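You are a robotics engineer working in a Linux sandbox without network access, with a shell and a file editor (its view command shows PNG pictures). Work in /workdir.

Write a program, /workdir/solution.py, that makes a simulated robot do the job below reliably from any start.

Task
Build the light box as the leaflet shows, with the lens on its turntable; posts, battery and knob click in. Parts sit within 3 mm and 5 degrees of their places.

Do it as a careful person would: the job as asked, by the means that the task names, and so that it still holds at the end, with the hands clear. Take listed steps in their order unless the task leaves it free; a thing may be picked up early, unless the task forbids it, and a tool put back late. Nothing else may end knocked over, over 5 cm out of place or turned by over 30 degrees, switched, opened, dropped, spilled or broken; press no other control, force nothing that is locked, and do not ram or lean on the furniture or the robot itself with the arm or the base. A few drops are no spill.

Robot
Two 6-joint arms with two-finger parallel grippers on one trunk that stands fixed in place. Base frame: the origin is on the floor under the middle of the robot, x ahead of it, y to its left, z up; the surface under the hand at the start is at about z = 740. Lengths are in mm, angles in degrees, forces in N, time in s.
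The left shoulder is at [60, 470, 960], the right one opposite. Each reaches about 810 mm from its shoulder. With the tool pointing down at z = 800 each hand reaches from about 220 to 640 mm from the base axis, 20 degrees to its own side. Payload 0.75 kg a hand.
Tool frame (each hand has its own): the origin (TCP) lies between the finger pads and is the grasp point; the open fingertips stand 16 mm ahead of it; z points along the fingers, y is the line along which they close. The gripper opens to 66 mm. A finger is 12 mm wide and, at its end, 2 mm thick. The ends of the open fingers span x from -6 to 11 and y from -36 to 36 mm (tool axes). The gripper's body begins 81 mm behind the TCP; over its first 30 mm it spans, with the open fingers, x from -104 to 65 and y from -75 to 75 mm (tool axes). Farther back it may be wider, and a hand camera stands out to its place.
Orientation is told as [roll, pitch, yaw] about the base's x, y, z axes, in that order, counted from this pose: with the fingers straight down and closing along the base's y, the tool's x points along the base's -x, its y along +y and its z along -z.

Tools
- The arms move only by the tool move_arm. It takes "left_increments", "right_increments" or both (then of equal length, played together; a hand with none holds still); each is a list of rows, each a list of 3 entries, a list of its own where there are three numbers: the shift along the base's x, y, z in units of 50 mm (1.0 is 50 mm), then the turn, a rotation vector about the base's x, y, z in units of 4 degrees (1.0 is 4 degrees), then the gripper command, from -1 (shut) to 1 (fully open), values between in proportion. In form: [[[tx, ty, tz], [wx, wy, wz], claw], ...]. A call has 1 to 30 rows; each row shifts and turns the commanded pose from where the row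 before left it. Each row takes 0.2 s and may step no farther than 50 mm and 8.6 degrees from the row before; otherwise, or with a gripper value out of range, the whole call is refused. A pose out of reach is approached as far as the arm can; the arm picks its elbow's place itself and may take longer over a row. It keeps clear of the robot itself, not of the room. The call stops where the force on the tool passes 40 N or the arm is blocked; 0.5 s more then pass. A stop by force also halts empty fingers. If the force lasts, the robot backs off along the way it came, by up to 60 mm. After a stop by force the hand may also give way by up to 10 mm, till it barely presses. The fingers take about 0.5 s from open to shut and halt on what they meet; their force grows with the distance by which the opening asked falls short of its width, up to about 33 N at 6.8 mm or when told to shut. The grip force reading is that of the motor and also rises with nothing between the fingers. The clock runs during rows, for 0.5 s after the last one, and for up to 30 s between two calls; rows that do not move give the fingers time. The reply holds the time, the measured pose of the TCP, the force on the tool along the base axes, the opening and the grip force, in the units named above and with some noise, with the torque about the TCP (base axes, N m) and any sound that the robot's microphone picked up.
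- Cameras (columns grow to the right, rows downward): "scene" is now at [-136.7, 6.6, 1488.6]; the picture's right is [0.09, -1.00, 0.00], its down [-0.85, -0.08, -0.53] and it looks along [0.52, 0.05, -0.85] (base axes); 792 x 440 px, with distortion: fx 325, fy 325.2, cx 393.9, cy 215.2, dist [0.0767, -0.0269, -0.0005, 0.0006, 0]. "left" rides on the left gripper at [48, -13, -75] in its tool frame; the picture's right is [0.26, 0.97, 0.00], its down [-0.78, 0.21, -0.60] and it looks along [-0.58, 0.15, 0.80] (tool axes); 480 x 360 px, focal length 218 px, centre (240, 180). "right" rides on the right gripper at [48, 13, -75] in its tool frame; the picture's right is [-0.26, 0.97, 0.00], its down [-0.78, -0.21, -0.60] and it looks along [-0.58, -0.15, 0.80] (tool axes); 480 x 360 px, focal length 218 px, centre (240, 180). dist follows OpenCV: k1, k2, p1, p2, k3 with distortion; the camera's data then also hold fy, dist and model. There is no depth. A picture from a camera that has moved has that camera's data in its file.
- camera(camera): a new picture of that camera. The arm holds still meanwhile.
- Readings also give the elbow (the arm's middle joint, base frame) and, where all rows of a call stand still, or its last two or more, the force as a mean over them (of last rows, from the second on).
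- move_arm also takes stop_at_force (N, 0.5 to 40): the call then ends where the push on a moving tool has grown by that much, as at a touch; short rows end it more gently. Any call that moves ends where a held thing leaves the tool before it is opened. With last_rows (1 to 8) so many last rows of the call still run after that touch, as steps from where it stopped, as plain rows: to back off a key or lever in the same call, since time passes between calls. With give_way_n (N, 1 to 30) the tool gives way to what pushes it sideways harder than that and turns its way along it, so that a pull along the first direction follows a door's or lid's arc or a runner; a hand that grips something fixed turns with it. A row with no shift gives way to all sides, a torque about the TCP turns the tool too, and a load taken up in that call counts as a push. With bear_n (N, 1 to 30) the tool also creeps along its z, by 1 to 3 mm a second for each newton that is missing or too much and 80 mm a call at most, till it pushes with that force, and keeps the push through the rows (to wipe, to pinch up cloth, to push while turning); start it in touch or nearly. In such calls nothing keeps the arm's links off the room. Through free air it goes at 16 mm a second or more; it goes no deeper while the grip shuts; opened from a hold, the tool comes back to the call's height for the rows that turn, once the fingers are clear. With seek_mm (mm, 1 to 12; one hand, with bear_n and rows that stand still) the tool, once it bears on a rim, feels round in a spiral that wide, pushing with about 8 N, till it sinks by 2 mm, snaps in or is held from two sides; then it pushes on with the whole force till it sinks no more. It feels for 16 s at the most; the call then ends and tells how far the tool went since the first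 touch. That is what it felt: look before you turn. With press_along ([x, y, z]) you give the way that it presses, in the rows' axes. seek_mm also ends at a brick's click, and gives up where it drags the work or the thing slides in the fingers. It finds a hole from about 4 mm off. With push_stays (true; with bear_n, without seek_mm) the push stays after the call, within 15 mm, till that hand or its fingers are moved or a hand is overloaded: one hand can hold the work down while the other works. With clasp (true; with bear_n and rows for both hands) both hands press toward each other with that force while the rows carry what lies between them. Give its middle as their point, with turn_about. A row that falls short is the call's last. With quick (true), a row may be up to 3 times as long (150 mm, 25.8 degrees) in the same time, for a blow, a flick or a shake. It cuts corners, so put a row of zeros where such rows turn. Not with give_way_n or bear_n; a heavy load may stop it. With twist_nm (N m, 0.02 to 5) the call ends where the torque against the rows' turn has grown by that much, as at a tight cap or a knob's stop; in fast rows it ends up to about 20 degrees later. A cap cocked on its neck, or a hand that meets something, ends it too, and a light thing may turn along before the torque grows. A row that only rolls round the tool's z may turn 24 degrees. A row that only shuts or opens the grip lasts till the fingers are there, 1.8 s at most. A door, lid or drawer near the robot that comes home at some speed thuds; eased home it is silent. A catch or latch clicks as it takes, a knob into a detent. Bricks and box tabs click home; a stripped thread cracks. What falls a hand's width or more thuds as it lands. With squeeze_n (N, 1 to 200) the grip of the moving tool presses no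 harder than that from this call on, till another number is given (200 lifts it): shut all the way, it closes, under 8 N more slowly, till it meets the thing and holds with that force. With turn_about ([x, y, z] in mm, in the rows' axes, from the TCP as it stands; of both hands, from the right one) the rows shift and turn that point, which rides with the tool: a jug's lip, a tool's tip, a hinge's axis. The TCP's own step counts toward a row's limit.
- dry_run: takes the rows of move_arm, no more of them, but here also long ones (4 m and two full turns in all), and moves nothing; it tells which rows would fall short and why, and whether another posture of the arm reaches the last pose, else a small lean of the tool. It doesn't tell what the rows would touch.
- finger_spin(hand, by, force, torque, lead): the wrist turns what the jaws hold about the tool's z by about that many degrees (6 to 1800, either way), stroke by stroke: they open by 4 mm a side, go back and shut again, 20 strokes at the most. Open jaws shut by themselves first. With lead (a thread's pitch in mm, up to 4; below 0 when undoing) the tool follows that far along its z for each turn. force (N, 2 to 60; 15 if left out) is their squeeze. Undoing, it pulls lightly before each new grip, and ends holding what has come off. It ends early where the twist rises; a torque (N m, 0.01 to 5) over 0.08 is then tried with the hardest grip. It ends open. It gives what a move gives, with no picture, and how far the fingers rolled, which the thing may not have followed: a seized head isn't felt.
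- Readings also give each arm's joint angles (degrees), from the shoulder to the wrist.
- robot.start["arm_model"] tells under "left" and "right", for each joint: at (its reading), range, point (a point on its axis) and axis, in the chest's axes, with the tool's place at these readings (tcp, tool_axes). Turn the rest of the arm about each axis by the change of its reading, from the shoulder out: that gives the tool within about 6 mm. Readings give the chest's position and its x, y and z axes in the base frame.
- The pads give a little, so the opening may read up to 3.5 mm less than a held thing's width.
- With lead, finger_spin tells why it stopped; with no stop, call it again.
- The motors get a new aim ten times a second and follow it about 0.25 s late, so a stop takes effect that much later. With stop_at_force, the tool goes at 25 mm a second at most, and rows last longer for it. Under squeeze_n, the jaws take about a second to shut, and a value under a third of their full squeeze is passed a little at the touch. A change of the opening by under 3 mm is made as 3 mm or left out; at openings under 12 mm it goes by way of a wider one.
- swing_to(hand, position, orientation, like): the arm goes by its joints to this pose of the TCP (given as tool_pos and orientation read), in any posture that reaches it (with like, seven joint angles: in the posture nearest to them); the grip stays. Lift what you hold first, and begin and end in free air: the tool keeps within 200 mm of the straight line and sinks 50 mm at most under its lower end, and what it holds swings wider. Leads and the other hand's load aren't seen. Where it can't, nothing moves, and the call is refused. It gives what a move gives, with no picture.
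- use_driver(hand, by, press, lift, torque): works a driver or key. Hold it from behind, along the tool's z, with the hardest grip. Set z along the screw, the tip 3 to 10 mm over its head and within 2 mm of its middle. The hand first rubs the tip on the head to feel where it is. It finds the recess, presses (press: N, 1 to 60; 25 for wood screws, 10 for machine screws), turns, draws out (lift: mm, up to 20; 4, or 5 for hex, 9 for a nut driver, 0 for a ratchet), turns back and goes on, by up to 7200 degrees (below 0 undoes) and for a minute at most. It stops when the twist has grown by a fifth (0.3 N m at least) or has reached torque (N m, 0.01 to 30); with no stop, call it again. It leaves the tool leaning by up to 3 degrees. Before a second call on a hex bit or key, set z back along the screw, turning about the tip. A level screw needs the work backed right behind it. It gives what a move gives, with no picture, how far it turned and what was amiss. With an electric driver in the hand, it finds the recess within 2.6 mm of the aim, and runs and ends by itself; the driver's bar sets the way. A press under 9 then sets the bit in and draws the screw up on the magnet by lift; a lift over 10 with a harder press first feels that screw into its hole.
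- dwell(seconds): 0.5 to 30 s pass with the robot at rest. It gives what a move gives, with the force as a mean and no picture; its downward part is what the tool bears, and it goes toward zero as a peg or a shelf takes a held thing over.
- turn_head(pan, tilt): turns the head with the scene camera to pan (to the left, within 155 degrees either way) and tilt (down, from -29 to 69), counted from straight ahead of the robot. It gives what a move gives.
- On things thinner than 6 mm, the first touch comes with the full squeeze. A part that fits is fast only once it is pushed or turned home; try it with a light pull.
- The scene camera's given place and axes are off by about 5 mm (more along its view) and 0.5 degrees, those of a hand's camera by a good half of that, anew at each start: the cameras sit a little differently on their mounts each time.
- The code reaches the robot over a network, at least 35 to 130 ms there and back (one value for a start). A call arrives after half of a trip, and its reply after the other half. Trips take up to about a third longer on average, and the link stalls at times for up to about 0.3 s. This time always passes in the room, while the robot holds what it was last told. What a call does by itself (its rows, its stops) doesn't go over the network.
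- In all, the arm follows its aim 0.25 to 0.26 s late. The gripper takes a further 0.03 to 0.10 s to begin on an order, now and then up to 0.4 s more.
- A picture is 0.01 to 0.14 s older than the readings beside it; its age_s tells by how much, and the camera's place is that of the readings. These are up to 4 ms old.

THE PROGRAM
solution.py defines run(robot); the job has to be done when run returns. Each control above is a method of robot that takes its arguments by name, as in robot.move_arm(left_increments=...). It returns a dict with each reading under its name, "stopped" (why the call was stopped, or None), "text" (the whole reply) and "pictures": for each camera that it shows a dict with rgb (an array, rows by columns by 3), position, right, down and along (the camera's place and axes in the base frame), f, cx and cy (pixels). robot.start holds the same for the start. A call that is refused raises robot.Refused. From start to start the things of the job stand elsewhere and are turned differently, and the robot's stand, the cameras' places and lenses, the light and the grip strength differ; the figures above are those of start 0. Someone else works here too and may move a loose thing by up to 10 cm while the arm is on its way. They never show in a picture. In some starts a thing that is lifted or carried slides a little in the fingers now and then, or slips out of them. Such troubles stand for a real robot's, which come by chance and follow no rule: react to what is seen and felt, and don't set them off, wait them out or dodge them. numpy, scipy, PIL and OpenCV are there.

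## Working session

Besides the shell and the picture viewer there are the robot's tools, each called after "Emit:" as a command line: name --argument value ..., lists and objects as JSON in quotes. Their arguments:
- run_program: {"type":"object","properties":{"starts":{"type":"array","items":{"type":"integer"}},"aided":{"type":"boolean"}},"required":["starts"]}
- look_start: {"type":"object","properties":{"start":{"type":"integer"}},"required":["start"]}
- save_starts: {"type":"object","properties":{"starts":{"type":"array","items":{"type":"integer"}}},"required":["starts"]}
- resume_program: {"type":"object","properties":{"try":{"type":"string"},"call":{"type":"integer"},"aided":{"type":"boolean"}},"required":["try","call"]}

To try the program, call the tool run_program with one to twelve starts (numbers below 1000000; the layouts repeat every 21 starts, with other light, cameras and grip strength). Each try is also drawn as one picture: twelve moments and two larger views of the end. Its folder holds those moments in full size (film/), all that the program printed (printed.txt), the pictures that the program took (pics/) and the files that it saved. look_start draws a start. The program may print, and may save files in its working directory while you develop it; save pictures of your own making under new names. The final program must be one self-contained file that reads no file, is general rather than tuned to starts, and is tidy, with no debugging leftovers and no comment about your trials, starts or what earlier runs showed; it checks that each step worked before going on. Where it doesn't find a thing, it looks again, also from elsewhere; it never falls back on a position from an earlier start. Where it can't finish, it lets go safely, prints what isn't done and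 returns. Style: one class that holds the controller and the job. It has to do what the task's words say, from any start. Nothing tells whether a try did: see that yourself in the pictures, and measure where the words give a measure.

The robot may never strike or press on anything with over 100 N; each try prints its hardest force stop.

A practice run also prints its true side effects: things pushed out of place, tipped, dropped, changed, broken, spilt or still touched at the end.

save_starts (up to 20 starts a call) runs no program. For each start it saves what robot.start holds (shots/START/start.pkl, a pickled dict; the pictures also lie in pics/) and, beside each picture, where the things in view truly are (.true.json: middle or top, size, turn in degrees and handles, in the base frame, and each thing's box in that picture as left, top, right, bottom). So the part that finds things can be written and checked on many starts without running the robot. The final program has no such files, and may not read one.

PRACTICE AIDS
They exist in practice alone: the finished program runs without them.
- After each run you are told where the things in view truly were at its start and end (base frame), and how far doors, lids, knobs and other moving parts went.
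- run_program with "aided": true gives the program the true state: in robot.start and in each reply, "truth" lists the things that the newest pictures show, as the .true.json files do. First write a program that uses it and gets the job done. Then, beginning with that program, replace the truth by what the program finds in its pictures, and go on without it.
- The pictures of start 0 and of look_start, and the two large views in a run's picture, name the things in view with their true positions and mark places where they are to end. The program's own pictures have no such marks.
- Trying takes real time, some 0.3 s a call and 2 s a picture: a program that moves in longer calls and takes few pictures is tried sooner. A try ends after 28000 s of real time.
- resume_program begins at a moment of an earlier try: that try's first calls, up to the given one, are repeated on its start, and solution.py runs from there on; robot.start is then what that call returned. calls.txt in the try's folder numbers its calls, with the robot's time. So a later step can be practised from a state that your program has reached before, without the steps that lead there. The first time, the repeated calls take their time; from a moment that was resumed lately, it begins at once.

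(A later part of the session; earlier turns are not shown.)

Emit:
run_program --starts '[0,7,12,17]' --aided true

```text
start 0: the program ran to its end; ended at 3827 s after 1404 calls; force stops 56, the hardest at 43 N; side effects: none; picture: runs/013_start0/film.png
truly, at the start (base frame, mm): backdrop panel middle [500.0, 185.0, 819.0], turned 0.0 degrees; diffuser panel middle [500.0, 245.0, 819.0], turned 0.0 degrees; diffuser panel middle [500.0, 305.0, 819.0], turned 0.0 degrees; turntable middle [316.0, -245.0, 760.0], turned -123.0 degrees; red ringed lens middle [316.0, -373.0, 771.0], turned -4.0 degrees; top rail middle [500.0, -220.0, 759.0], turned -90.0 degrees; light bar middle [500.0, -325.0, 754.0], turned 0.0 degrees; top rail middle [500.0, -270.0, 759.0], turned -90.0 degrees; light bar middle [500.0, -380.0, 754.0], turned 0.0 degrees; grooved post middle [335.0, 150.0, 833.0], turned -90.0 degrees; grooved post middle [335.0, 210.0, 833.0], turned -90.0 degrees; grooved post middle [335.0, 270.0, 833.0], turned -90.0 degrees; grooved post middle [335.0, 330.0, 833.0], turned -90.0 degrees; lamp battery middle [602.0, 124.0, 761.0], turned 178.0 degrees; dimmer knob middle [592.0, -127.0, 757.0], turned 3.0 degrees; light box deck middle [440.0, -38.0, 764.0], turned -90.0 degrees
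truly, at the end (base frame, mm): backdrop panel middle [496.0, 208.0, 819.0], turned -1.0 degrees; diffuser panel middle [498.0, 269.0, 819.0], turned -1.0 degrees; diffuser panel middle [499.0, 329.0, 819.0], turned -1.0 degrees; turntable middle [403.0, 25.0, 782.0], turned -124.0 degrees; red ringed lens middle [403.0, 25.0, 817.0], turned 85.0 degrees; top rail middle [488.0, -196.0, 759.0], turned -91.0 degrees; light bar middle [485.0, -301.0, 754.0], turned -1.0 degrees; top rail middle [486.0, -246.0, 759.0], turned -91.0 degrees; light bar middle [484.0, -356.0, 754.0], turned -1.0 degrees; grooved post middle [331.0, 178.0, 833.0], turned -91.0 degrees; grooved post middle [332.0, 237.0, 833.0], turned -91.0 degrees; grooved post middle [334.0, 297.0, 833.0], turned -91.0 degrees; grooved post middle [335.0, 357.0, 833.0], turned -91.0 degrees; lamp battery middle [597.0, 145.0, 761.0], turned 175.0 degrees; dimmer knob middle [389.0, -108.0, 779.0], turned 17.0 degrees; light box work board middle [452.0, 10.0, 759.0], turned -91.0 degrees
the turntable is not home
the battery is not where it was
the battery is not where it was
the battery is not where it was
the battery is not where it was
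EXC on.py", line 1753, in step
    return super().step(sort, place)
           ~~~~~~~~~~~~^^^^^^^^^^^^^
  File "solution.py", line 1646, in step
    raise RuntimeError("given up")
RuntimeError: given up

start 7: the program ran to its end; ended at 250 s after 114 calls; force stops 0; side effects: none; picture: runs/013_start7/film.png
truly, at the start (base frame, mm): backdrop panel middle [600.0, 185.0, 819.0], turned 0.0 degrees; diffuser panel middle [600.0, 245.0, 819.0], turned 0.0 degrees; diffuser panel middle [600.0, 305.0, 819.0], turned 0.0 degrees; turntable middle [403.0, -263.0, 760.0], turned 62.0 degrees; red ringed lens middle [410.0, -361.0, 771.0], turned 75.0 degrees; top rail middle [600.0, -220.0, 759.0], turned -90.0 degrees; light bar middle [600.0, -325.0, 754.0], turned 0.0 degrees; top rail middle [616.0, -270.0, 759.0], turned 99.0 degrees; light bar middle [600.0, -380.0, 754.0], turned 0.0 degrees; grooved post middle [435.0, 150.0, 833.0], turned -90.0 degrees; grooved post middle [435.0, 210.0, 833.0], turned -90.0 degrees; grooved post middle [435.0, 270.0, 833.0], turned -90.0 degrees; grooved post middle [435.0, 330.0, 833.0], turned -90.0 degrees; lamp battery middle [694.0, -159.0, 761.0], turned 137.0 degrees; dimmer knob middle [704.0, 151.0, 757.0], turned -156.0 degrees; light box deck middle [540.0, -37.0, 764.0], turned -90.0 degrees
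truly, at the end (base frame, mm): backdrop panel middle [600.0, 183.0, 819.0], turned 0.0 degrees; diffuser panel middle [600.0, 245.0, 819.0], turned 0.0 degrees; diffuser panel middle [600.0, 305.0, 819.0], turned 0.0 degrees; turntable middle [539.0, -15.0, 782.0], turned 21.0 degrees; red ringed lens middle [541.0, 0.0, 817.0], turned 161.0 degrees; top rail middle [600.0, -220.0, 759.0], turned -90.0 degrees; light bar middle [600.0, -325.0, 754.0], turned 0.0 degrees; top rail middle [616.0, -270.0, 759.0], turned 99.0 degrees; light bar middle [600.0, -380.0, 754.0], turned 0.0 degrees; grooved post middle [435.0, 150.0, 833.0], turned -90.0 degrees; grooved post middle [435.0, 210.0, 833.0], turned -90.0 degrees; grooved post middle [435.0, 270.0, 833.0], turned -90.0 degrees; grooved post middle [435.0, 330.0, 833.0], turned -90.0 degrees; lamp battery middle [694.0, -159.0, 761.0], turned 134.0 degrees; dimmer knob middle [704.0, 151.0, 757.0], turned -156.0 degrees; light box work board middle [560.0, -15.0, 759.0], turned -90.0 degrees
the knob is not where it was
the knob is not where it was
the knob is not where it was
the left arm was stopped: stopped in row 13 (left hand): the arm was blocked (hand on something outside); the commanded pose is now the measured one
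EXC on.py", line 1753, in step
    return super().step(sort, place)
           ~~~~~~~~~~~~^^^^^^^^^^^^^
  File "solution.py", line 1646, in step
    raise RuntimeError("given up")
RuntimeError: given up

start 12: the program ran to its end; ended at 206 s after 97 calls; force stops 0; side effects: lb post2 is still touched; picture: runs/013_start12/film.png
truly, at the start (base frame, mm): backdrop panel middle [500.0, 85.0, 819.0], turned 0.0 degrees; diffuser panel middle [500.0, 145.0, 819.0], turned 0.0 degrees; diffuser panel middle [500.0, 205.0, 819.0], turned 0.0 degrees; turntable middle [289.0, -334.0, 760.0], turned -42.0 degrees; red ringed lens middle [332.0, -493.0, 771.0], turned -64.0 degrees; top rail middle [500.0, -320.0, 759.0], turned -90.0 degrees; light bar middle [500.0, -425.0, 754.0], turned 0.0 degrees; top rail middle [505.0, -536.0, 751.0], turned 96.0 degrees; light bar middle [500.0, -480.0, 754.0], turned 0.0 degrees; grooved post middle [335.0, 50.0, 833.0], turned -90.0 degrees; grooved post middle [335.0, 110.0, 833.0], turned -90.0 degrees; grooved post middle [335.0, 170.0, 833.0], turned -90.0 degrees; grooved post middle [335.0, 230.0, 833.0], turned -90.0 degrees; lamp battery middle [620.0, -145.0, 761.0], turned -108.0 degrees; dimmer knob middle [630.0, -249.0, 757.0], turned -101.0 degrees; light box deck middle [440.0, -138.0, 764.0], turned -90.0 degrees
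truly, at the end (base frame, mm): backdrop panel middle [500.0, 85.0, 819.0], turned 0.0 degrees; diffuser panel middle [500.0, 145.0, 819.0], turned 0.0 degrees; diffuser panel middle [500.0, 205.0, 819.0], turned 0.0 degrees; turntable middle [289.0, -334.0, 760.0], turned -42.0 degrees; red ringed lens middle [332.0, -493.0, 771.0], turned -64.0 degrees; top rail middle [500.0, -320.0, 759.0], turned -90.0 degrees; light bar middle [500.0, -425.0, 754.0], turned 0.0 degrees; light bar middle [500.0, -480.0, 754.0], turned 0.0 degrees; grooved post middle [535.0, -210.0, 838.0], turned 180.0 degrees; grooved post middle [535.0, -20.0, 838.0], turned 179.0 degrees; grooved post middle [334.0, 172.0, 876.0], turned -83.0 degrees; grooved post middle [335.0, 230.0, 833.0], turned -90.0 degrees; lamp battery middle [620.0, -145.0, 761.0], turned -104.0 degrees; dimmer knob middle [630.0, -249.0, 757.0], turned -102.0 degrees; light box work board middle [460.0, -115.0, 759.0], turned -90.0 degrees; blue plug middle [550.0, 360.0, 746.0], turned -90.0 degrees
the post is not home
no free way for the right arm
no free way for the right arm
no free way for the right arm
EXC on.py", line 1753, in step
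    return super().step(sort, place)
           ~~~~~~~~~~~~^^^^^^^^^^^^^
  File "solution.py", line 1646, in step
    raise RuntimeError("given up")
RuntimeError: given up

start 17: the program ran to its end; ended at 208 s after 113 calls; force stops 0; side effects: lb post2 is still touched; picture: runs/013_start17/film.png
truly, at the start (base frame, mm): backdrop panel middle [500.0, 35.0, 819.0], turned 0.0 degrees; diffuser panel middle [500.0, 95.0, 819.0], turned 0.0 degrees; diffuser panel middle [500.0, 155.0, 819.0], turned 0.0 degrees; turntable middle [335.0, -380.0, 760.0], turned -90.0 degrees; red ringed lens middle [335.0, -465.0, 771.0], turned -90.0 degrees; top rail middle [500.0, -370.0, 759.0], turned -90.0 degrees; light bar middle [500.0, -475.0, 754.0], turned 0.0 degrees; top rail middle [500.0, -420.0, 759.0], turned -90.0 degrees; light bar middle [363.0, -559.0, 754.0], turned 172.0 degrees; grooved post middle [335.0, 0.0, 833.0], turned -90.0 degrees; grooved post middle [335.0, 60.0, 833.0], turned -90.0 degrees; grooved post middle [335.0, 120.0, 833.0], turned -90.0 degrees; grooved post middle [335.0, 180.0, 833.0], turned -90.0 degrees; lamp battery middle [594.0, -276.0, 761.0], turned 13.0 degrees; dimmer knob middle [544.0, -12.0, 757.0], turned -97.0 degrees; light box deck middle [440.0, -188.0, 764.0], turned -90.0 degrees
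truly, at the end (base frame, mm): backdrop panel middle [500.0, 35.0, 819.0], turned 0.0 degrees; diffuser panel middle [500.0, 95.0, 819.0], turned 0.0 degrees; diffuser panel middle [500.0, 155.0, 819.0], turned 0.0 degrees; turntable middle [335.0, -380.0, 760.0], turned -90.0 degrees; red ringed lens middle [335.0, -465.0, 771.0], turned -90.0 degrees; top rail middle [500.0, -370.0, 759.0], turned -90.0 degrees; light bar middle [500.0, -475.0, 754.0], turned 0.0 degrees; top rail middle [500.0, -420.0, 759.0], turned -90.0 degrees; light bar middle [363.0, -559.0, 754.0], turned 172.0 degrees; grooved post middle [535.0, -260.0, 838.0], turned 179.0 degrees; grooved post middle [535.0, -70.0, 838.0], turned -179.0 degrees; grooved post middle [333.0, 120.0, 873.0], turned -88.0 degrees; grooved post middle [335.0, 180.0, 833.0], turned -90.0 degrees; lamp battery middle [594.0, -276.0, 761.0], turned 11.0 degrees; dimmer knob middle [544.0, -12.0, 757.0], turned -97.0 degrees; light box work board middle [460.0, -165.0, 759.0], turned -90.0 degrees
the post is not home
no free way for the right arm
no free way for the right arm
no free way for the right arm
EXC on.py", line 1753, in step
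    return super().step(sort, place)
           ~~~~~~~~~~~~^^^^^^^^^^^^^
  File "solution.py", line 1646, in step
    raise RuntimeError("given up")
RuntimeError: given up
```

```bash
cd /workdir; cat > lg.sh <<'E'
#!/bin/bash
# lg.sh run from to [egrep -v pattern] : compact log
awk -v a=$2 -v b=$3 '$1>=a && $1<=b' runs/$1/out.txt | grep -vE "${4:-^$}" | sed -E 's/ +/ /g; s/^ //; s/ sd\[[^]]*\]//; s/-0\.0\b/0/g; s/\b0\.0\b/0/g; s/right/R/g; s/left/L/g; s/ gap [0-9.]+ / /' | cut -c1-${W:-150}
E
chmod +x lg.sh; ./lg.sh 013_start0 20 135 "fit .* deck|travel|> park|gap (l|r)"
```

```text
20 55 calib L [-0.8 0.1 -0.5 2.7 1.6 -2.8] [0.2 -1.1 0.2 -0.1 -0.1 0] [0.83 -0.21 -3.82 0.12 0.30 -0.19]
20 55 calib R [0.4 0 0.3 -1.4 0 -4.6] [-0.3 -0.4 -0.2 -0.1 -0.1 0] [-1.39 0.52 2.02 0.16 -0.13 -0.08]
20 55 deck [437.7 -16.1 768.8 0 0 0.2]
20 55 ===== 0 turntable deck [437.7 -16.1 768.8 0 0 0.2]
20 55 > examine turntable
22 61 detect turntable 0.82 [-123.0 -231.5 -1.2] yaw0
22 61 fit R turntable n61 met0.77 chi9 [-0.8 2.0 -2.1 0.1 -0.3 -0.1] err[-1.2 -2.2 6.1] tilt0
22 61 > pick cost1.3 pad[0 -0 19] way[0.09 0.09 -0.99]
24 65 fit R turntable n70 met0.71 chi3 [-0.7 -0.2 -0.3 0 0 0] err[-1.8 -2.3 5.6] tilt0
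25 67 slide R [313.6 -247.8 799.0] short [1.2 0.8 1.0] F [-2 -1 2] 
25 67 settle R 1 err [-1.18 -0.77 -1.04] [0.11 0.04 0.11]
26 68 slide R [315.9 -245.6 775.2] short [-2.2 -2.6 -1.9] F [-2 -1 2] 
27 70 new keys {'R_mean force', 'L_mean force'} [[-1.9, -1.58, 1.13], [0.55, -0.3, 0.02]]
28 71 slide R [315.8 -245.6 800.2] short [-1.6 -1.6 -0.6] F [-1 0 -4] feet[-125.7 -232.7 2.9]
29 71 fit R turntable n57 met0.81 chi1 [0.9 0.9 -0.3 -0.4 0.1 0] err[-1.1 -2.6 5.3] tilt0
29 71 > insert R
31 75 fit R turntable n57 met0.82 chi0 [0.1 0 -0.2 -0.1 0.1 0.1] err[-1.8 -0.3 4.3] tilt1
31 75 uncertainty 0.41
31 75 > watch R
33 82 fit L turntable n77 met0.84 chi1 [0 -0.3 0.2 0.1 0.1 0.1] err[-1.2 -1.5 5.0] tilt1
33 82 uncertainty 0.37
34 83 slide R [441.2 -11.8 820.9] short [0.1 -0.6 -0.1] F [-6 -7 -0] feet[-0.2 0.6 22.1]
35 83 fit L turntable n77 met0.87 chi0 [0.1 0 -0.1 0.1 0 0] err[-1.7 -1.7 4.8] tilt0
36 84 slide R [441.2 -11.8 815.4] short [0.4 0.7 1.0] F [1 0 2] feet[-0.4 -0.8 15.5]
36 84 settle R 1 err [-0.45 -0.77 -0.97] [0.00 0.17 0.01]
37 86 slide R [441.2 -11.8 809.9] short [-0.8 0.8 -0.1] F [1 0 2] feet[1.0 -0.9 11.1]
38 87 slide R [441.2 -11.8 805.5] short [-0.9 0.3 -0.2] F [-0 -1 3] feet[1.0 -0.3 6.8]
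39 88 slide R [441.2 -11.8 800.9] short [0 0.5 0.7] F [2 -1 1] feet[0.2 -0.4 1.3]
40 89 slide R [441.2 -11.8 799.4] short [-0.1 0.6 -0.3] F [-5 -5 1] feet[0.1 -0.6 0.8]
43 93 slide R [437.3 -17.1 845.8] short [1.0 1.3 -0.6] F [4 5 -2] 
44 93 fit L turntable n94 met0.87 chi2 [1.0 0.4 -1.7 0.5 0.3 0] err[-1.1 -0.7 4.0] tilt0
45 93 fit R turntable n68 met0.96 chi5 [-0.9 0.3 0.2 -0.5 0.3 0.2] err[-1.8 -0.3 4.3] tilt0
45 93 NOT SEATED turntable [0.6 0.1 -2.6 0.1 0.7 0.2]
45 93 ## TROUBLE the turntable is not home
45 93 > recover
45 93 > pick cost0.9 pad[-0 0 19] way[0.09 0.09 -0.99]
47 94 fit R turntable n70 met0.91 chi1 [0 -0.1 -0.1 -0.2 -0.1 0] err[-1.8 -0.4 4.2] tilt0
48 96 slide R [437.9 -15.9 819.6] short [-2.1 0 -0.4] F [-5 -5 2] 
49 97 slide R [437.5 -16.4 824.6] short [2.2 2.1 -1.2] F [-0 -0 -2] 
50 98 slide R [437.9 -15.9 819.6] short [0.7 -0.5 0.1] F [-5 -5 1] 
50 98 settle R 3 err [-0.76 0.47 -0.06] [0.07 0.13 -0.01]
51 100 slide R [439.9 -13.7 795.8] short [0 -0.9 -0.2] F [-6 -6 2] 
53 103 slide R [439.9 -13.7 820.8] short [-1.1 1.3 -1.0] F [1 3 -4] feet[0.8 -2.0 25.1]
54 103 fit R turntable n54 met0.87 chi0 [0.3 0.1 0.3 -0.1 0.1 0] err[-1.8 -0.8 4.3] tilt0
54 103 > insert R
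56 104 fit R turntable n54 met0.89 chi0 [0 0 0 -0.1 0 0] err[-1.4 -1.0 4.6] tilt1
56 104 uncertainty 0.32
56 104 > watch R
58 112 fit L turntable n90 met0.87 chi2 [-0.4 0.3 0.3 0 -0.1 0] err[-1.8 -1.9 4.2] tilt1
58 112 uncertainty 0.31
59 113 slide R [439.6 -13.3 818.4] short [0 -1.9 0] F [-6 -7 1] feet[0.1 2.0 22.0]
60 113 fit L turntable n90 met0.84 chi0 [0 0.1 0 0.1 -0.1 0] err[-1.4 -1.5 5.0] tilt1
61 114 slide R [439.6 -13.4 813.0] short [1.2 0.4 1.3] F [1 1 1] feet[-1.3 -0.4 15.2]
62 115 slide R [439.6 -13.4 818.0] short [-0.7 0.5 -1.7] F [2 2 -4] feet[0.7 -0.4 23.2]
63 116 slide R [439.6 -13.4 813.0] short [0.1 1.9 0.8] F [-0 1 1] feet[-0.1 -1.9 15.7]
64 118 slide R [439.6 -13.4 818.0] short [0.4 -1.3 -2.2] F [1 1 -4] feet[-0.2 1.3 23.7]
65 119 slide R [439.6 -13.4 813.0] short [0.8 -0.4 0] F [0 -0 1] feet[-0.7 0.4 16.5]
65 119 settle R 5 err [-0.71 0.43 -0.04] [0.23 -0.17 -0.01]
66 120 slide R [439.6 -13.4 808.4] short [-0.1 -1.1 -1.7] F [-4 -5 1] feet[0.1 1.3 13.6]
67 121 slide R [439.6 -13.4 805.6] short [0.5 0.8 0.8] F [-5 -5 3] feet[-0.6 -0.9 8.4]
68 122 slide R [439.6 -13.4 800.2] short [-0.5 0.9 -0.3] F [-2 -4 2] feet[0.4 -1.0 4.1]
69 123 slide R [439.6 -13.4 798.5] short [-0.4 0.7 -1.6] F [1 2 -3] feet[0.3 -0.7 3.6]
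70 124 slide R [439.6 -13.4 797.0] short [-0.3 0.8 0.2] F [0 -0 2] feet[0.1 -0.9 0.3]
73 128 slide R [436.2 -17.8 844.1] short [-1.6 -1.5 -3.9] F [5 6 -2] 
74 128 fit L turntable n99 met0.90 chi1 [0.4 1.2 -0.5 0 0.1 -0.1] err[-1.8 -0.3 4.7] tilt0
75 128 fit R turntable n70 met0.93 chi3 [-1.0 -0.3 0.2 -0.2 0.2 -0.2] err[-2.6 -0.6 4.9] tilt0
75 128 SEATED turntable [-0.2 0.1 -2.1 -0.4 0.8 -0.4]
75 128 ===== 1 lens deck [437.6 -15.6 768.2 0.1 -0.1 0.2]
75 128 > examine lens
77 133 detect lens 0.46 [-117.0 -375.5 3.0] yaw0
77 133 fit R lens n103 met0.74 chi22 [-7.4 17.7 -0.7 0.2 0 -0.1] err[-2.0 -1.2 -0.6] tilt0
77 133 > pick cost1.0 pad[0 -0 36] way[0.09 -0.09 -0.99]
80 140 fit R lens n64 met0.56 chi1 [0.3 0.2 -0.8 0.3 0.1 0] err[-1.9 -1.0 -1.0] tilt0
81 142 slide R [313.6 -373.8 816.2] short [-2.3 -1.0 -1.2] F [-2 -1 2] 
81 142 settle R 1 err [2.31 1.05 1.16] [-0.37 -0.14 -0.27]
82 143 slide R [315.8 -375.8 792.4] short [1.5 0.4 1.3] F [1 1 3] 
84 146 slide R [315.8 -375.8 817.3] short [0.4 1.0 1.2] F [1 0 -6] feet[-124.3 -360.0 4.4]
85 146 fit R lens n41 met0.56 chi0 [-0.7 0.6 0.8 0.8 0.5 0] err[-2.9 -0.1 0.2] tilt0
85 146 > insert R
87 151 fit R lens n40 met0.60 chi1 [-0.8 1.0 0.1 0.8 1.4 0] err[-2.8 -1.0 -0.7] tilt1
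87 151 uncertainty 0.72
87 151 > watch R
89 154 fit L lens n48 met0.71 chi1 [0 -0.3 -1.5 0.3 0.4 -0.1] err[-2.0 -2.0 -2.1] tilt1
89 154 uncertainty 0.69
89 154 > watch R
92 162 fit L lens n50 met0.60 chi4 [0.4 -0.8 0.9 -1.3 -0.9 0] err[-1.5 -1.5 -1.9] tilt1
92 162 uncertainty 0.46
93 163 slide R [438.6 -13.9 846.9] short [-1.8 1.8 0.3] F [7 9 -4] feet[1.6 -1.9 34.7]
94 163 fit L lens n50 met0.70 chi1 [0 -0.2 0.2 -0.3 -0.2 0] err[-1.7 -0.8 -1.7] tilt2
95 164 slide R [438.6 -13.8 841.2] short [-0.9 -1.2 -1.4] F [-2 -2 -0] feet[1.2 1.5 30.9]
96 166 slide R [438.6 -13.8 846.2] short [0.7 -0.8 -2.9] F [3 3 -4] feet[-0.6 0.7 37.5]
97 167 slide R [438.6 -13.8 841.2] short [2.7 0.8 2.4] F [-2 -3 0] feet[-2.9 -1.1 27.1]
98 168 slide R [438.6 -13.8 846.2] short [-0.5 -1.3 -3.2] F [2 2 -5] feet[0.5 1.3 37.7]
99 169 slide R [438.6 -13.8 841.2] short [-0.5 0.5 1.2] F [-2 -4 0] feet[0.3 -0.4 28.3]
99 169 settle R 5 err [0.34 -0.43 -1.18] [-0.22 0.03 0.00]
100 170 slide R [438.6 -13.8 837.7] short [-0.8 1.1 0.4] F [-0 -2 -0] feet[0.7 -1.4 25.6]
101 171 slide R [438.6 -13.8 836.2] short [0 0.5 -1.5] F [6 7 -4] feet[0 -0.7 26.0]
104 175 slide R [434.1 -19.3 882.8] short [-1.6 -1.2 -5.7] F [2 2 -3] 
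105 175 fit L lens n93 met0.82 chi2 [0.4 -0.5 -1.8 -0.4 0.3 0] err[-1.1 -1.1 -1.5] tilt0
106 175 fit R lens n70 met0.49 chi0 [0.2 0.3 0.1 0.2 0.2 0] err[-1.3 -0.9 -1.4] tilt0
106 175 SEATED lens [0.1 -0.1 -1.7 -0.2 0.7 0]
106 175 ===== 2 knob deck [437.7 -15.0 768.3 0.1 -0.1 0.2]
106 175 > examine knob
108 180 detect knob 0.85 [151.5 -111.5 -11.0] yaw0
108 180 fit R knob n51 met0.69 chi1 [-0.8 0.3 -0.4 0 0.1 0] err[-3.6 1.1 0.3] tilt0
108 180 > pick cost2.5 pad[-0 -0 12] way[0.22 0.13 -0.97]
111 184 fit R knob n46 met0.72 chi4 [0.7 -1.4 -0.7 -0.1 0 0] err[-3.2 0.6 0] tilt0
112 186 slide R [584.3 -129.1 792.8] short [1.0 1.6 8.0] F [-2 -2 1] 
112 186 settle R 1 err [-0.99 -1.74 -8.04] [0.37 0.40 -0.22]
113 188 slide R [589.7 -125.9 769.6] short [1.8 0 3.6] F [-7 -5 1] 
115 190 slide R [589.7 -126.0 794.6] short [1.6 0.4 1.7] F [1 2 -3] feet[150.8 -111.1 6.4]
116 190 fit R knob n15 met0.93 chi2 [0.6 0 -0.7 -1.3 2.6 0] err[-2.0 0 -0.9] tilt0
116 190 > insert R
118 193 fit R knob n24 met0.92 chi1 [1.5 0.8 -1.3 -0.1 0.3 0] err[-0.6 0.1 -2.6] tilt3
118 193 uncertainty 0.54
118 193 > watch R
120 197 fit L knob n35 met0.34 REJECT chi2 [-0.6 -0.3 0.7 0 0 0] err[-0.1 -0.3 -3.3] tilt3
120 197 uncertainty 0.56
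120 197 > watch R
122 201 fit L knob n45 met0.51 chi4 [-1.0 0.1 1.2 -0.1 0.1 0] err[0.1 -0.8 -1.5] tilt3
122 201 uncertainty 0.33
123 202 slide R [424.5 -151.6 806.6] short [-0.4 -0.6 -1.0] F [5 3 -2] feet[-10.5 -133.3 20.0]
124 202 fit L knob n45 met0.69 chi0 [-0.1 0.1 0.1 0 0 0] err[-0.8 -1.1 -1.4] tilt4
125 203 slide R [424.8 -151.7 801.1] short [-2.2 -1.5 -0.8] F [-3 -2 1] feet[-8.6 -132.4 14.3]
126 205 slide R [424.8 -151.7 806.1] short [3.0 2.9 2.9] F [2 2 -4] feet[-14.3 -137.1 15.6]
127 206 slide R [424.8 -151.7 801.1] short [1.3 1.2 1.3] F [0 -0 2] feet[-12.4 -135.2 12.2]
128 207 slide R [424.8 -151.7 806.1] short [-0.7 0.1 -0.8] F [1 -0 -4] feet[-10.3 -134.1 19.3]
129 208 slide R [424.8 -151.7 801.1] short [0.6 0.2 0.1] F [0 0 2] feet[-11.6 -134.2 13.4]
129 208 settle R 5 err [-0.60 -0.26 -0.08] [0.08 -0.03 -0.38]
130 209 slide R [424.8 -151.7 796.5] short [-1.2 -1.5 -0.5] F [-4 -3 3] feet[-9.8 -132.5 9.4]
131 210 slide R [424.8 -151.7 792.5] short [-2.1 -1.7 -4.4] F [-2 -2 12] feet[-8.8 -132.2 9.3]
132 212 bear 6 feet[-9.5 -132.6 9.1] F [1 1 9] gap 20.4
133 213 bear 12 feet[-11.2 -134.6 3.7] F [6 6 8] gap 20.4
134 214 bear 12 feet[-10.9 -134.5 0.3] F [1 -0 15] gap 20.4
135 215 new keys {'heard'} ['snap']
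135 215 bear 20 feet[-10.7 -134.3 -0.5] F [3 2 22] gap 20.4
```

```bash
cd /workdir; ./lg.sh 013_start0 136 215 "travel|> park|gap (l|r)|detect (rail|light)" | head -90; grep -c "> move_board" runs/013_start0/out.txt; grep -E "move_board|TROUBLE|=====" runs/013_start0/out.txt | cut -c1-100 | sed -n '5,14p;$p'
```

```text
136 216 bear 28 feet[-10.7 -134.3 -0.6] F [3 2 31] gap 20.4
137 217 bear 36 feet[-10.8 -134.5 -0.7] F [2 2 36] gap 20.4
140 221 slide R [415.2 -161.3 830.3] short [0 1.9 1.0] F [3 3 -4] 
141 221 fit L deck n92 met0.88 chi0 [-0.1 -0.4 0.1 0 0 0] 
141 221 fit L knob n51 met0.98 chi1 [-0.7 0.3 0.7 -0.5 0 0] err[-1.6 -1.4 -1.6] tilt0
142 221 fit R deck n104 met0.82 chi2 [-0.2 0.7 0.1 0 0 0.1] 
142 221 fit R knob n50 met0.76 chi0 [0.1 0.3 0.1 0.3 -0.2 0] err[-1.6 -0.9 -1.4] tilt0
142 221 SEATED knob [-0.5 0.1 0.1 -0.3 0.1 0]
142 221 ===== 3 battery deck [437.6 -15.8 768.7 0.1 -0.1 0.2]
142 221 > examine battery
144 226 fit L deck n42 met1.00 chi0 [-0.1 0.4 0.1 0 0 -0.1] 
144 226 detect battery 0.95 [165.0 139.0 -7.0] yaw91
144 226 fit L battery n80 met0.89 chi3 [-0.7 5.0 0.4 -1.0 2.4 -2.6] err[-0.2 0.4 -4.0] tilt90
144 226 battery turn [0 180 0] top yaw -1 [177.0]
144 226 fit L battery n86 met0.91 chi0 [0 0.1 0 0 -0.1 0.1] err[-0.2 0.4 -4.1] tilt90
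144 226 > move_board [375.0 23.3]
148 240 slide L [375.2 47.0 785.2] short [-1.0 0.6 -0.2] F [2 -2 9] 
151 247 slide L [317.2 98.3 803.7] short [-3.3 5.5 -7.6] F [1 -1 -4] 
151 247 > take_stock
154 255 fit scene deck n235 met1.00 chi26 [51.4 -45.7 0.2 0 0 0] 
154 255 detect battery 0.74 [162.0 139.0 -7.0] yaw91
156 266 slide L [374.7 47.6 785.2] short [-0.6 1.5 -0.5] F [1 -1 4] 
159 273 slide L [327.1 91.2 816.2] short [-1.0 2.0 -2.1] F [1 -1 -3] 
159 273 > take_stock
161 278 fit scene deck n235 met0.99 chi18 [42.3 -38.9 0.1 0 0 0] 
161 278 detect battery 0.74 [156.0 136.0 -7.0] yaw91
163 287 slide L [374.3 48.0 785.2] short [0.8 -0.9 -0.3] F [2 -2 8] 
164 289 !! stopped: stopped in row 7 (L hand): the force on the tool passed its limit at 40 N (the readings are from after the stop); the commanded po
164 289 new keys {'stopped in row 7 (L hand)', 'stops so far'} ['the force on the tool passed its limit at 40 N (the readings are from after the stop)
166 292 slide L [372.6 49.9 818.9] short [0.8 -0.9 5.7] F [0 -1 -3] 
166 292 > take_stock
168 297 fit scene deck n235 met0.99 chi0 [1.5 -1.7 0 0 0 0] 
168 297 detect battery 0.77 [168.0 139.0 -7.0] yaw99
170 307 slide L [374.3 48.1 785.2] short [-0.9 1.0 -0.8] F [1 -1 1] 
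171 309 !! stopped: stopped in row 7 (L hand): the force on the tool passed its limit at 40 N (the readings are from after the stop); the commanded po
173 311 slide L [371.6 50.5 818.4] short [0.5 -0.3 5.2] F [0 -0 -4] 
173 311 > take_stock
175 316 fit scene deck n235 met0.99 chi0 [2.4 -2.1 0 0 0 0] 
175 316 detect battery 0.78 [159.0 139.0 -7.0] yaw99
175 316 > examine battery
177 325 detect battery 0.64 [148.5 145.0 -7.0] yaw152
177 325 fit L battery n32 met0.69 chi29 [0.9 -0.5 10.1 0 -26.7 0] err[-8.6 -4.8 1.2] tilt90
177 325 battery turn [-0 -90 -0] top yaw -1 [177.0]
177 325 fit L battery n42 met0.00 REJECT chi0 [0 0 0 0 0 0] err[-8.6 -4.8 1.2] tilt90
177 325 > move_board [375.0 23.3]
179 333 slide L [374.7 48.0 785.2] short [0.8 -1.0 0] F [-3 3 8] 
182 340 slide L [323.6 92.0 815.3] short [-0.9 1.4 0.1] F [1 -1 -3] 
182 340 > take_stock
184 345 fit scene deck n235 met1.00 chi20 [45.6 -39.3 0.1 0 0 0] 
184 345 detect battery 0.74 [165.0 139.0 -7.0] yaw91
186 355 slide L [374.2 48.3 785.2] short [-0.3 -1.5 0.1] F [0 3 12] 
189 362 slide L [327.8 87.2 815.6] short [1.8 -0.3 3.6] F [0 0 -3] 
189 362 > take_stock
191 366 fit scene deck n231 met1.00 chi16 [41.4 -34.5 0 0 0 0] 
191 366 detect battery 0.73 [162.0 139.0 -7.0] yaw91
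193 376 slide L [373.8 48.8 785.2] short [0.3 0.5 -0.2] F [0 -1 2] 
194 377 !! stopped: stopped in row 7 (L hand): the force on the tool passed its limit at 40 N (the readings are from after the stop); the commanded po
196 380 slide L [370.6 51.9 816.4] short [0.6 0.8 3.6] F [-0 -0 -4] 
196 380 > take_stock
198 385 fit scene deck n235 met1.00 chi0 [2.8 -2.8 0 0 0 0] 
198 385 detect battery 0.73 [159.0 136.0 -7.0] yaw91
200 395 slide L [373.7 48.8 785.2] short [-0.1 0.9 -1.1] F [-0 -1 2] 
201 396 !! stopped: stopped in row 7 (L hand): the force on the tool passed its limit at 40 N (the readings are from after the stop); the commanded po
203 399 slide L [371.0 51.4 818.1] short [1.1 0.6 5.0] F [0 1 -4] 
203 399 > take_stock
205 404 fit scene deck n235 met1.00 chi0 [2.4 -2.3 0 0 0 0] 
205 404 detect battery 0.73 [162.0 139.0 -7.0] yaw84
205 404 > examine battery
207 412 fit L deck n30 met0.80 chi1 [0.6 -0.5 0.4 0 0 0] 
207 412 detect battery 0.89 [166.5 131.5 -7.0] yaw84
207 412 fit L battery n46 met0.80 chi7 [8.9 5.0 0.5 -2.2 -4.2 3.4] err[0.7 0.3 -4.5] tilt90
207 412 battery turn [0 -90 -0] top yaw -92 [177.0]
207 412 fit L battery n71 met0.03 REJECT chi0 [0 -0.3 -0.3 -0.6 0 0] err[0.7 0.3 -4.5] tilt90
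207 412 > move_board [375.0 -11.7]
209 419 slide L [353.9 3.8 785.1] short [0.3 -0.6 -0.1] F [-1 1 6] 
212 425 slide L [325.6 22.5 815.0] short [-0.4 0.6 -1.9] F [0 1 -3] 
212 425 > take_stock
214 429 fit scene deck n227 met1.00 chi5 [25.2 -16.7 0 0 0 0] 
214 429 detect battery 0.74 [162.0 136.0 -7.0] yaw91
40
 142   221  ===== 3 battery deck [437.6 -15.8 768.7 0.1 -0.1 0.2]
 144   226  > move_board [375.0 23.3]
 177   325  > move_board [375.0 23.3]
 207   412  > move_board [375.0 -11.7]
 237   492  > move_board [375.0 23.3]
 267   583  > move_board [375.0 23.3]
 298   677  > move_board [375.0 23.3]
 328   761  > move_board [375.0 23.3]
 358   846  > move_board [375.0 -11.7]
 390   932  > move_board [375.0 23.3]
1404  3827   ## TROUBLE the battery is not where it was
```

```bash
cd /workdir; ls; wc -l src/*
```

```text
build.sh
dev
lg.sh
pics
runs
sheet.py
shots
solution.py
src
start0
tab.py
truths.txt
  324 src/1_geometry.py
  149 src/2_kit.py
  130 src/3_pictures.py
  274 src/4_belief.py
  262 src/5_planning.py
  127 src/6_moving.py
  384 src/7_job.py
 1650 total
```

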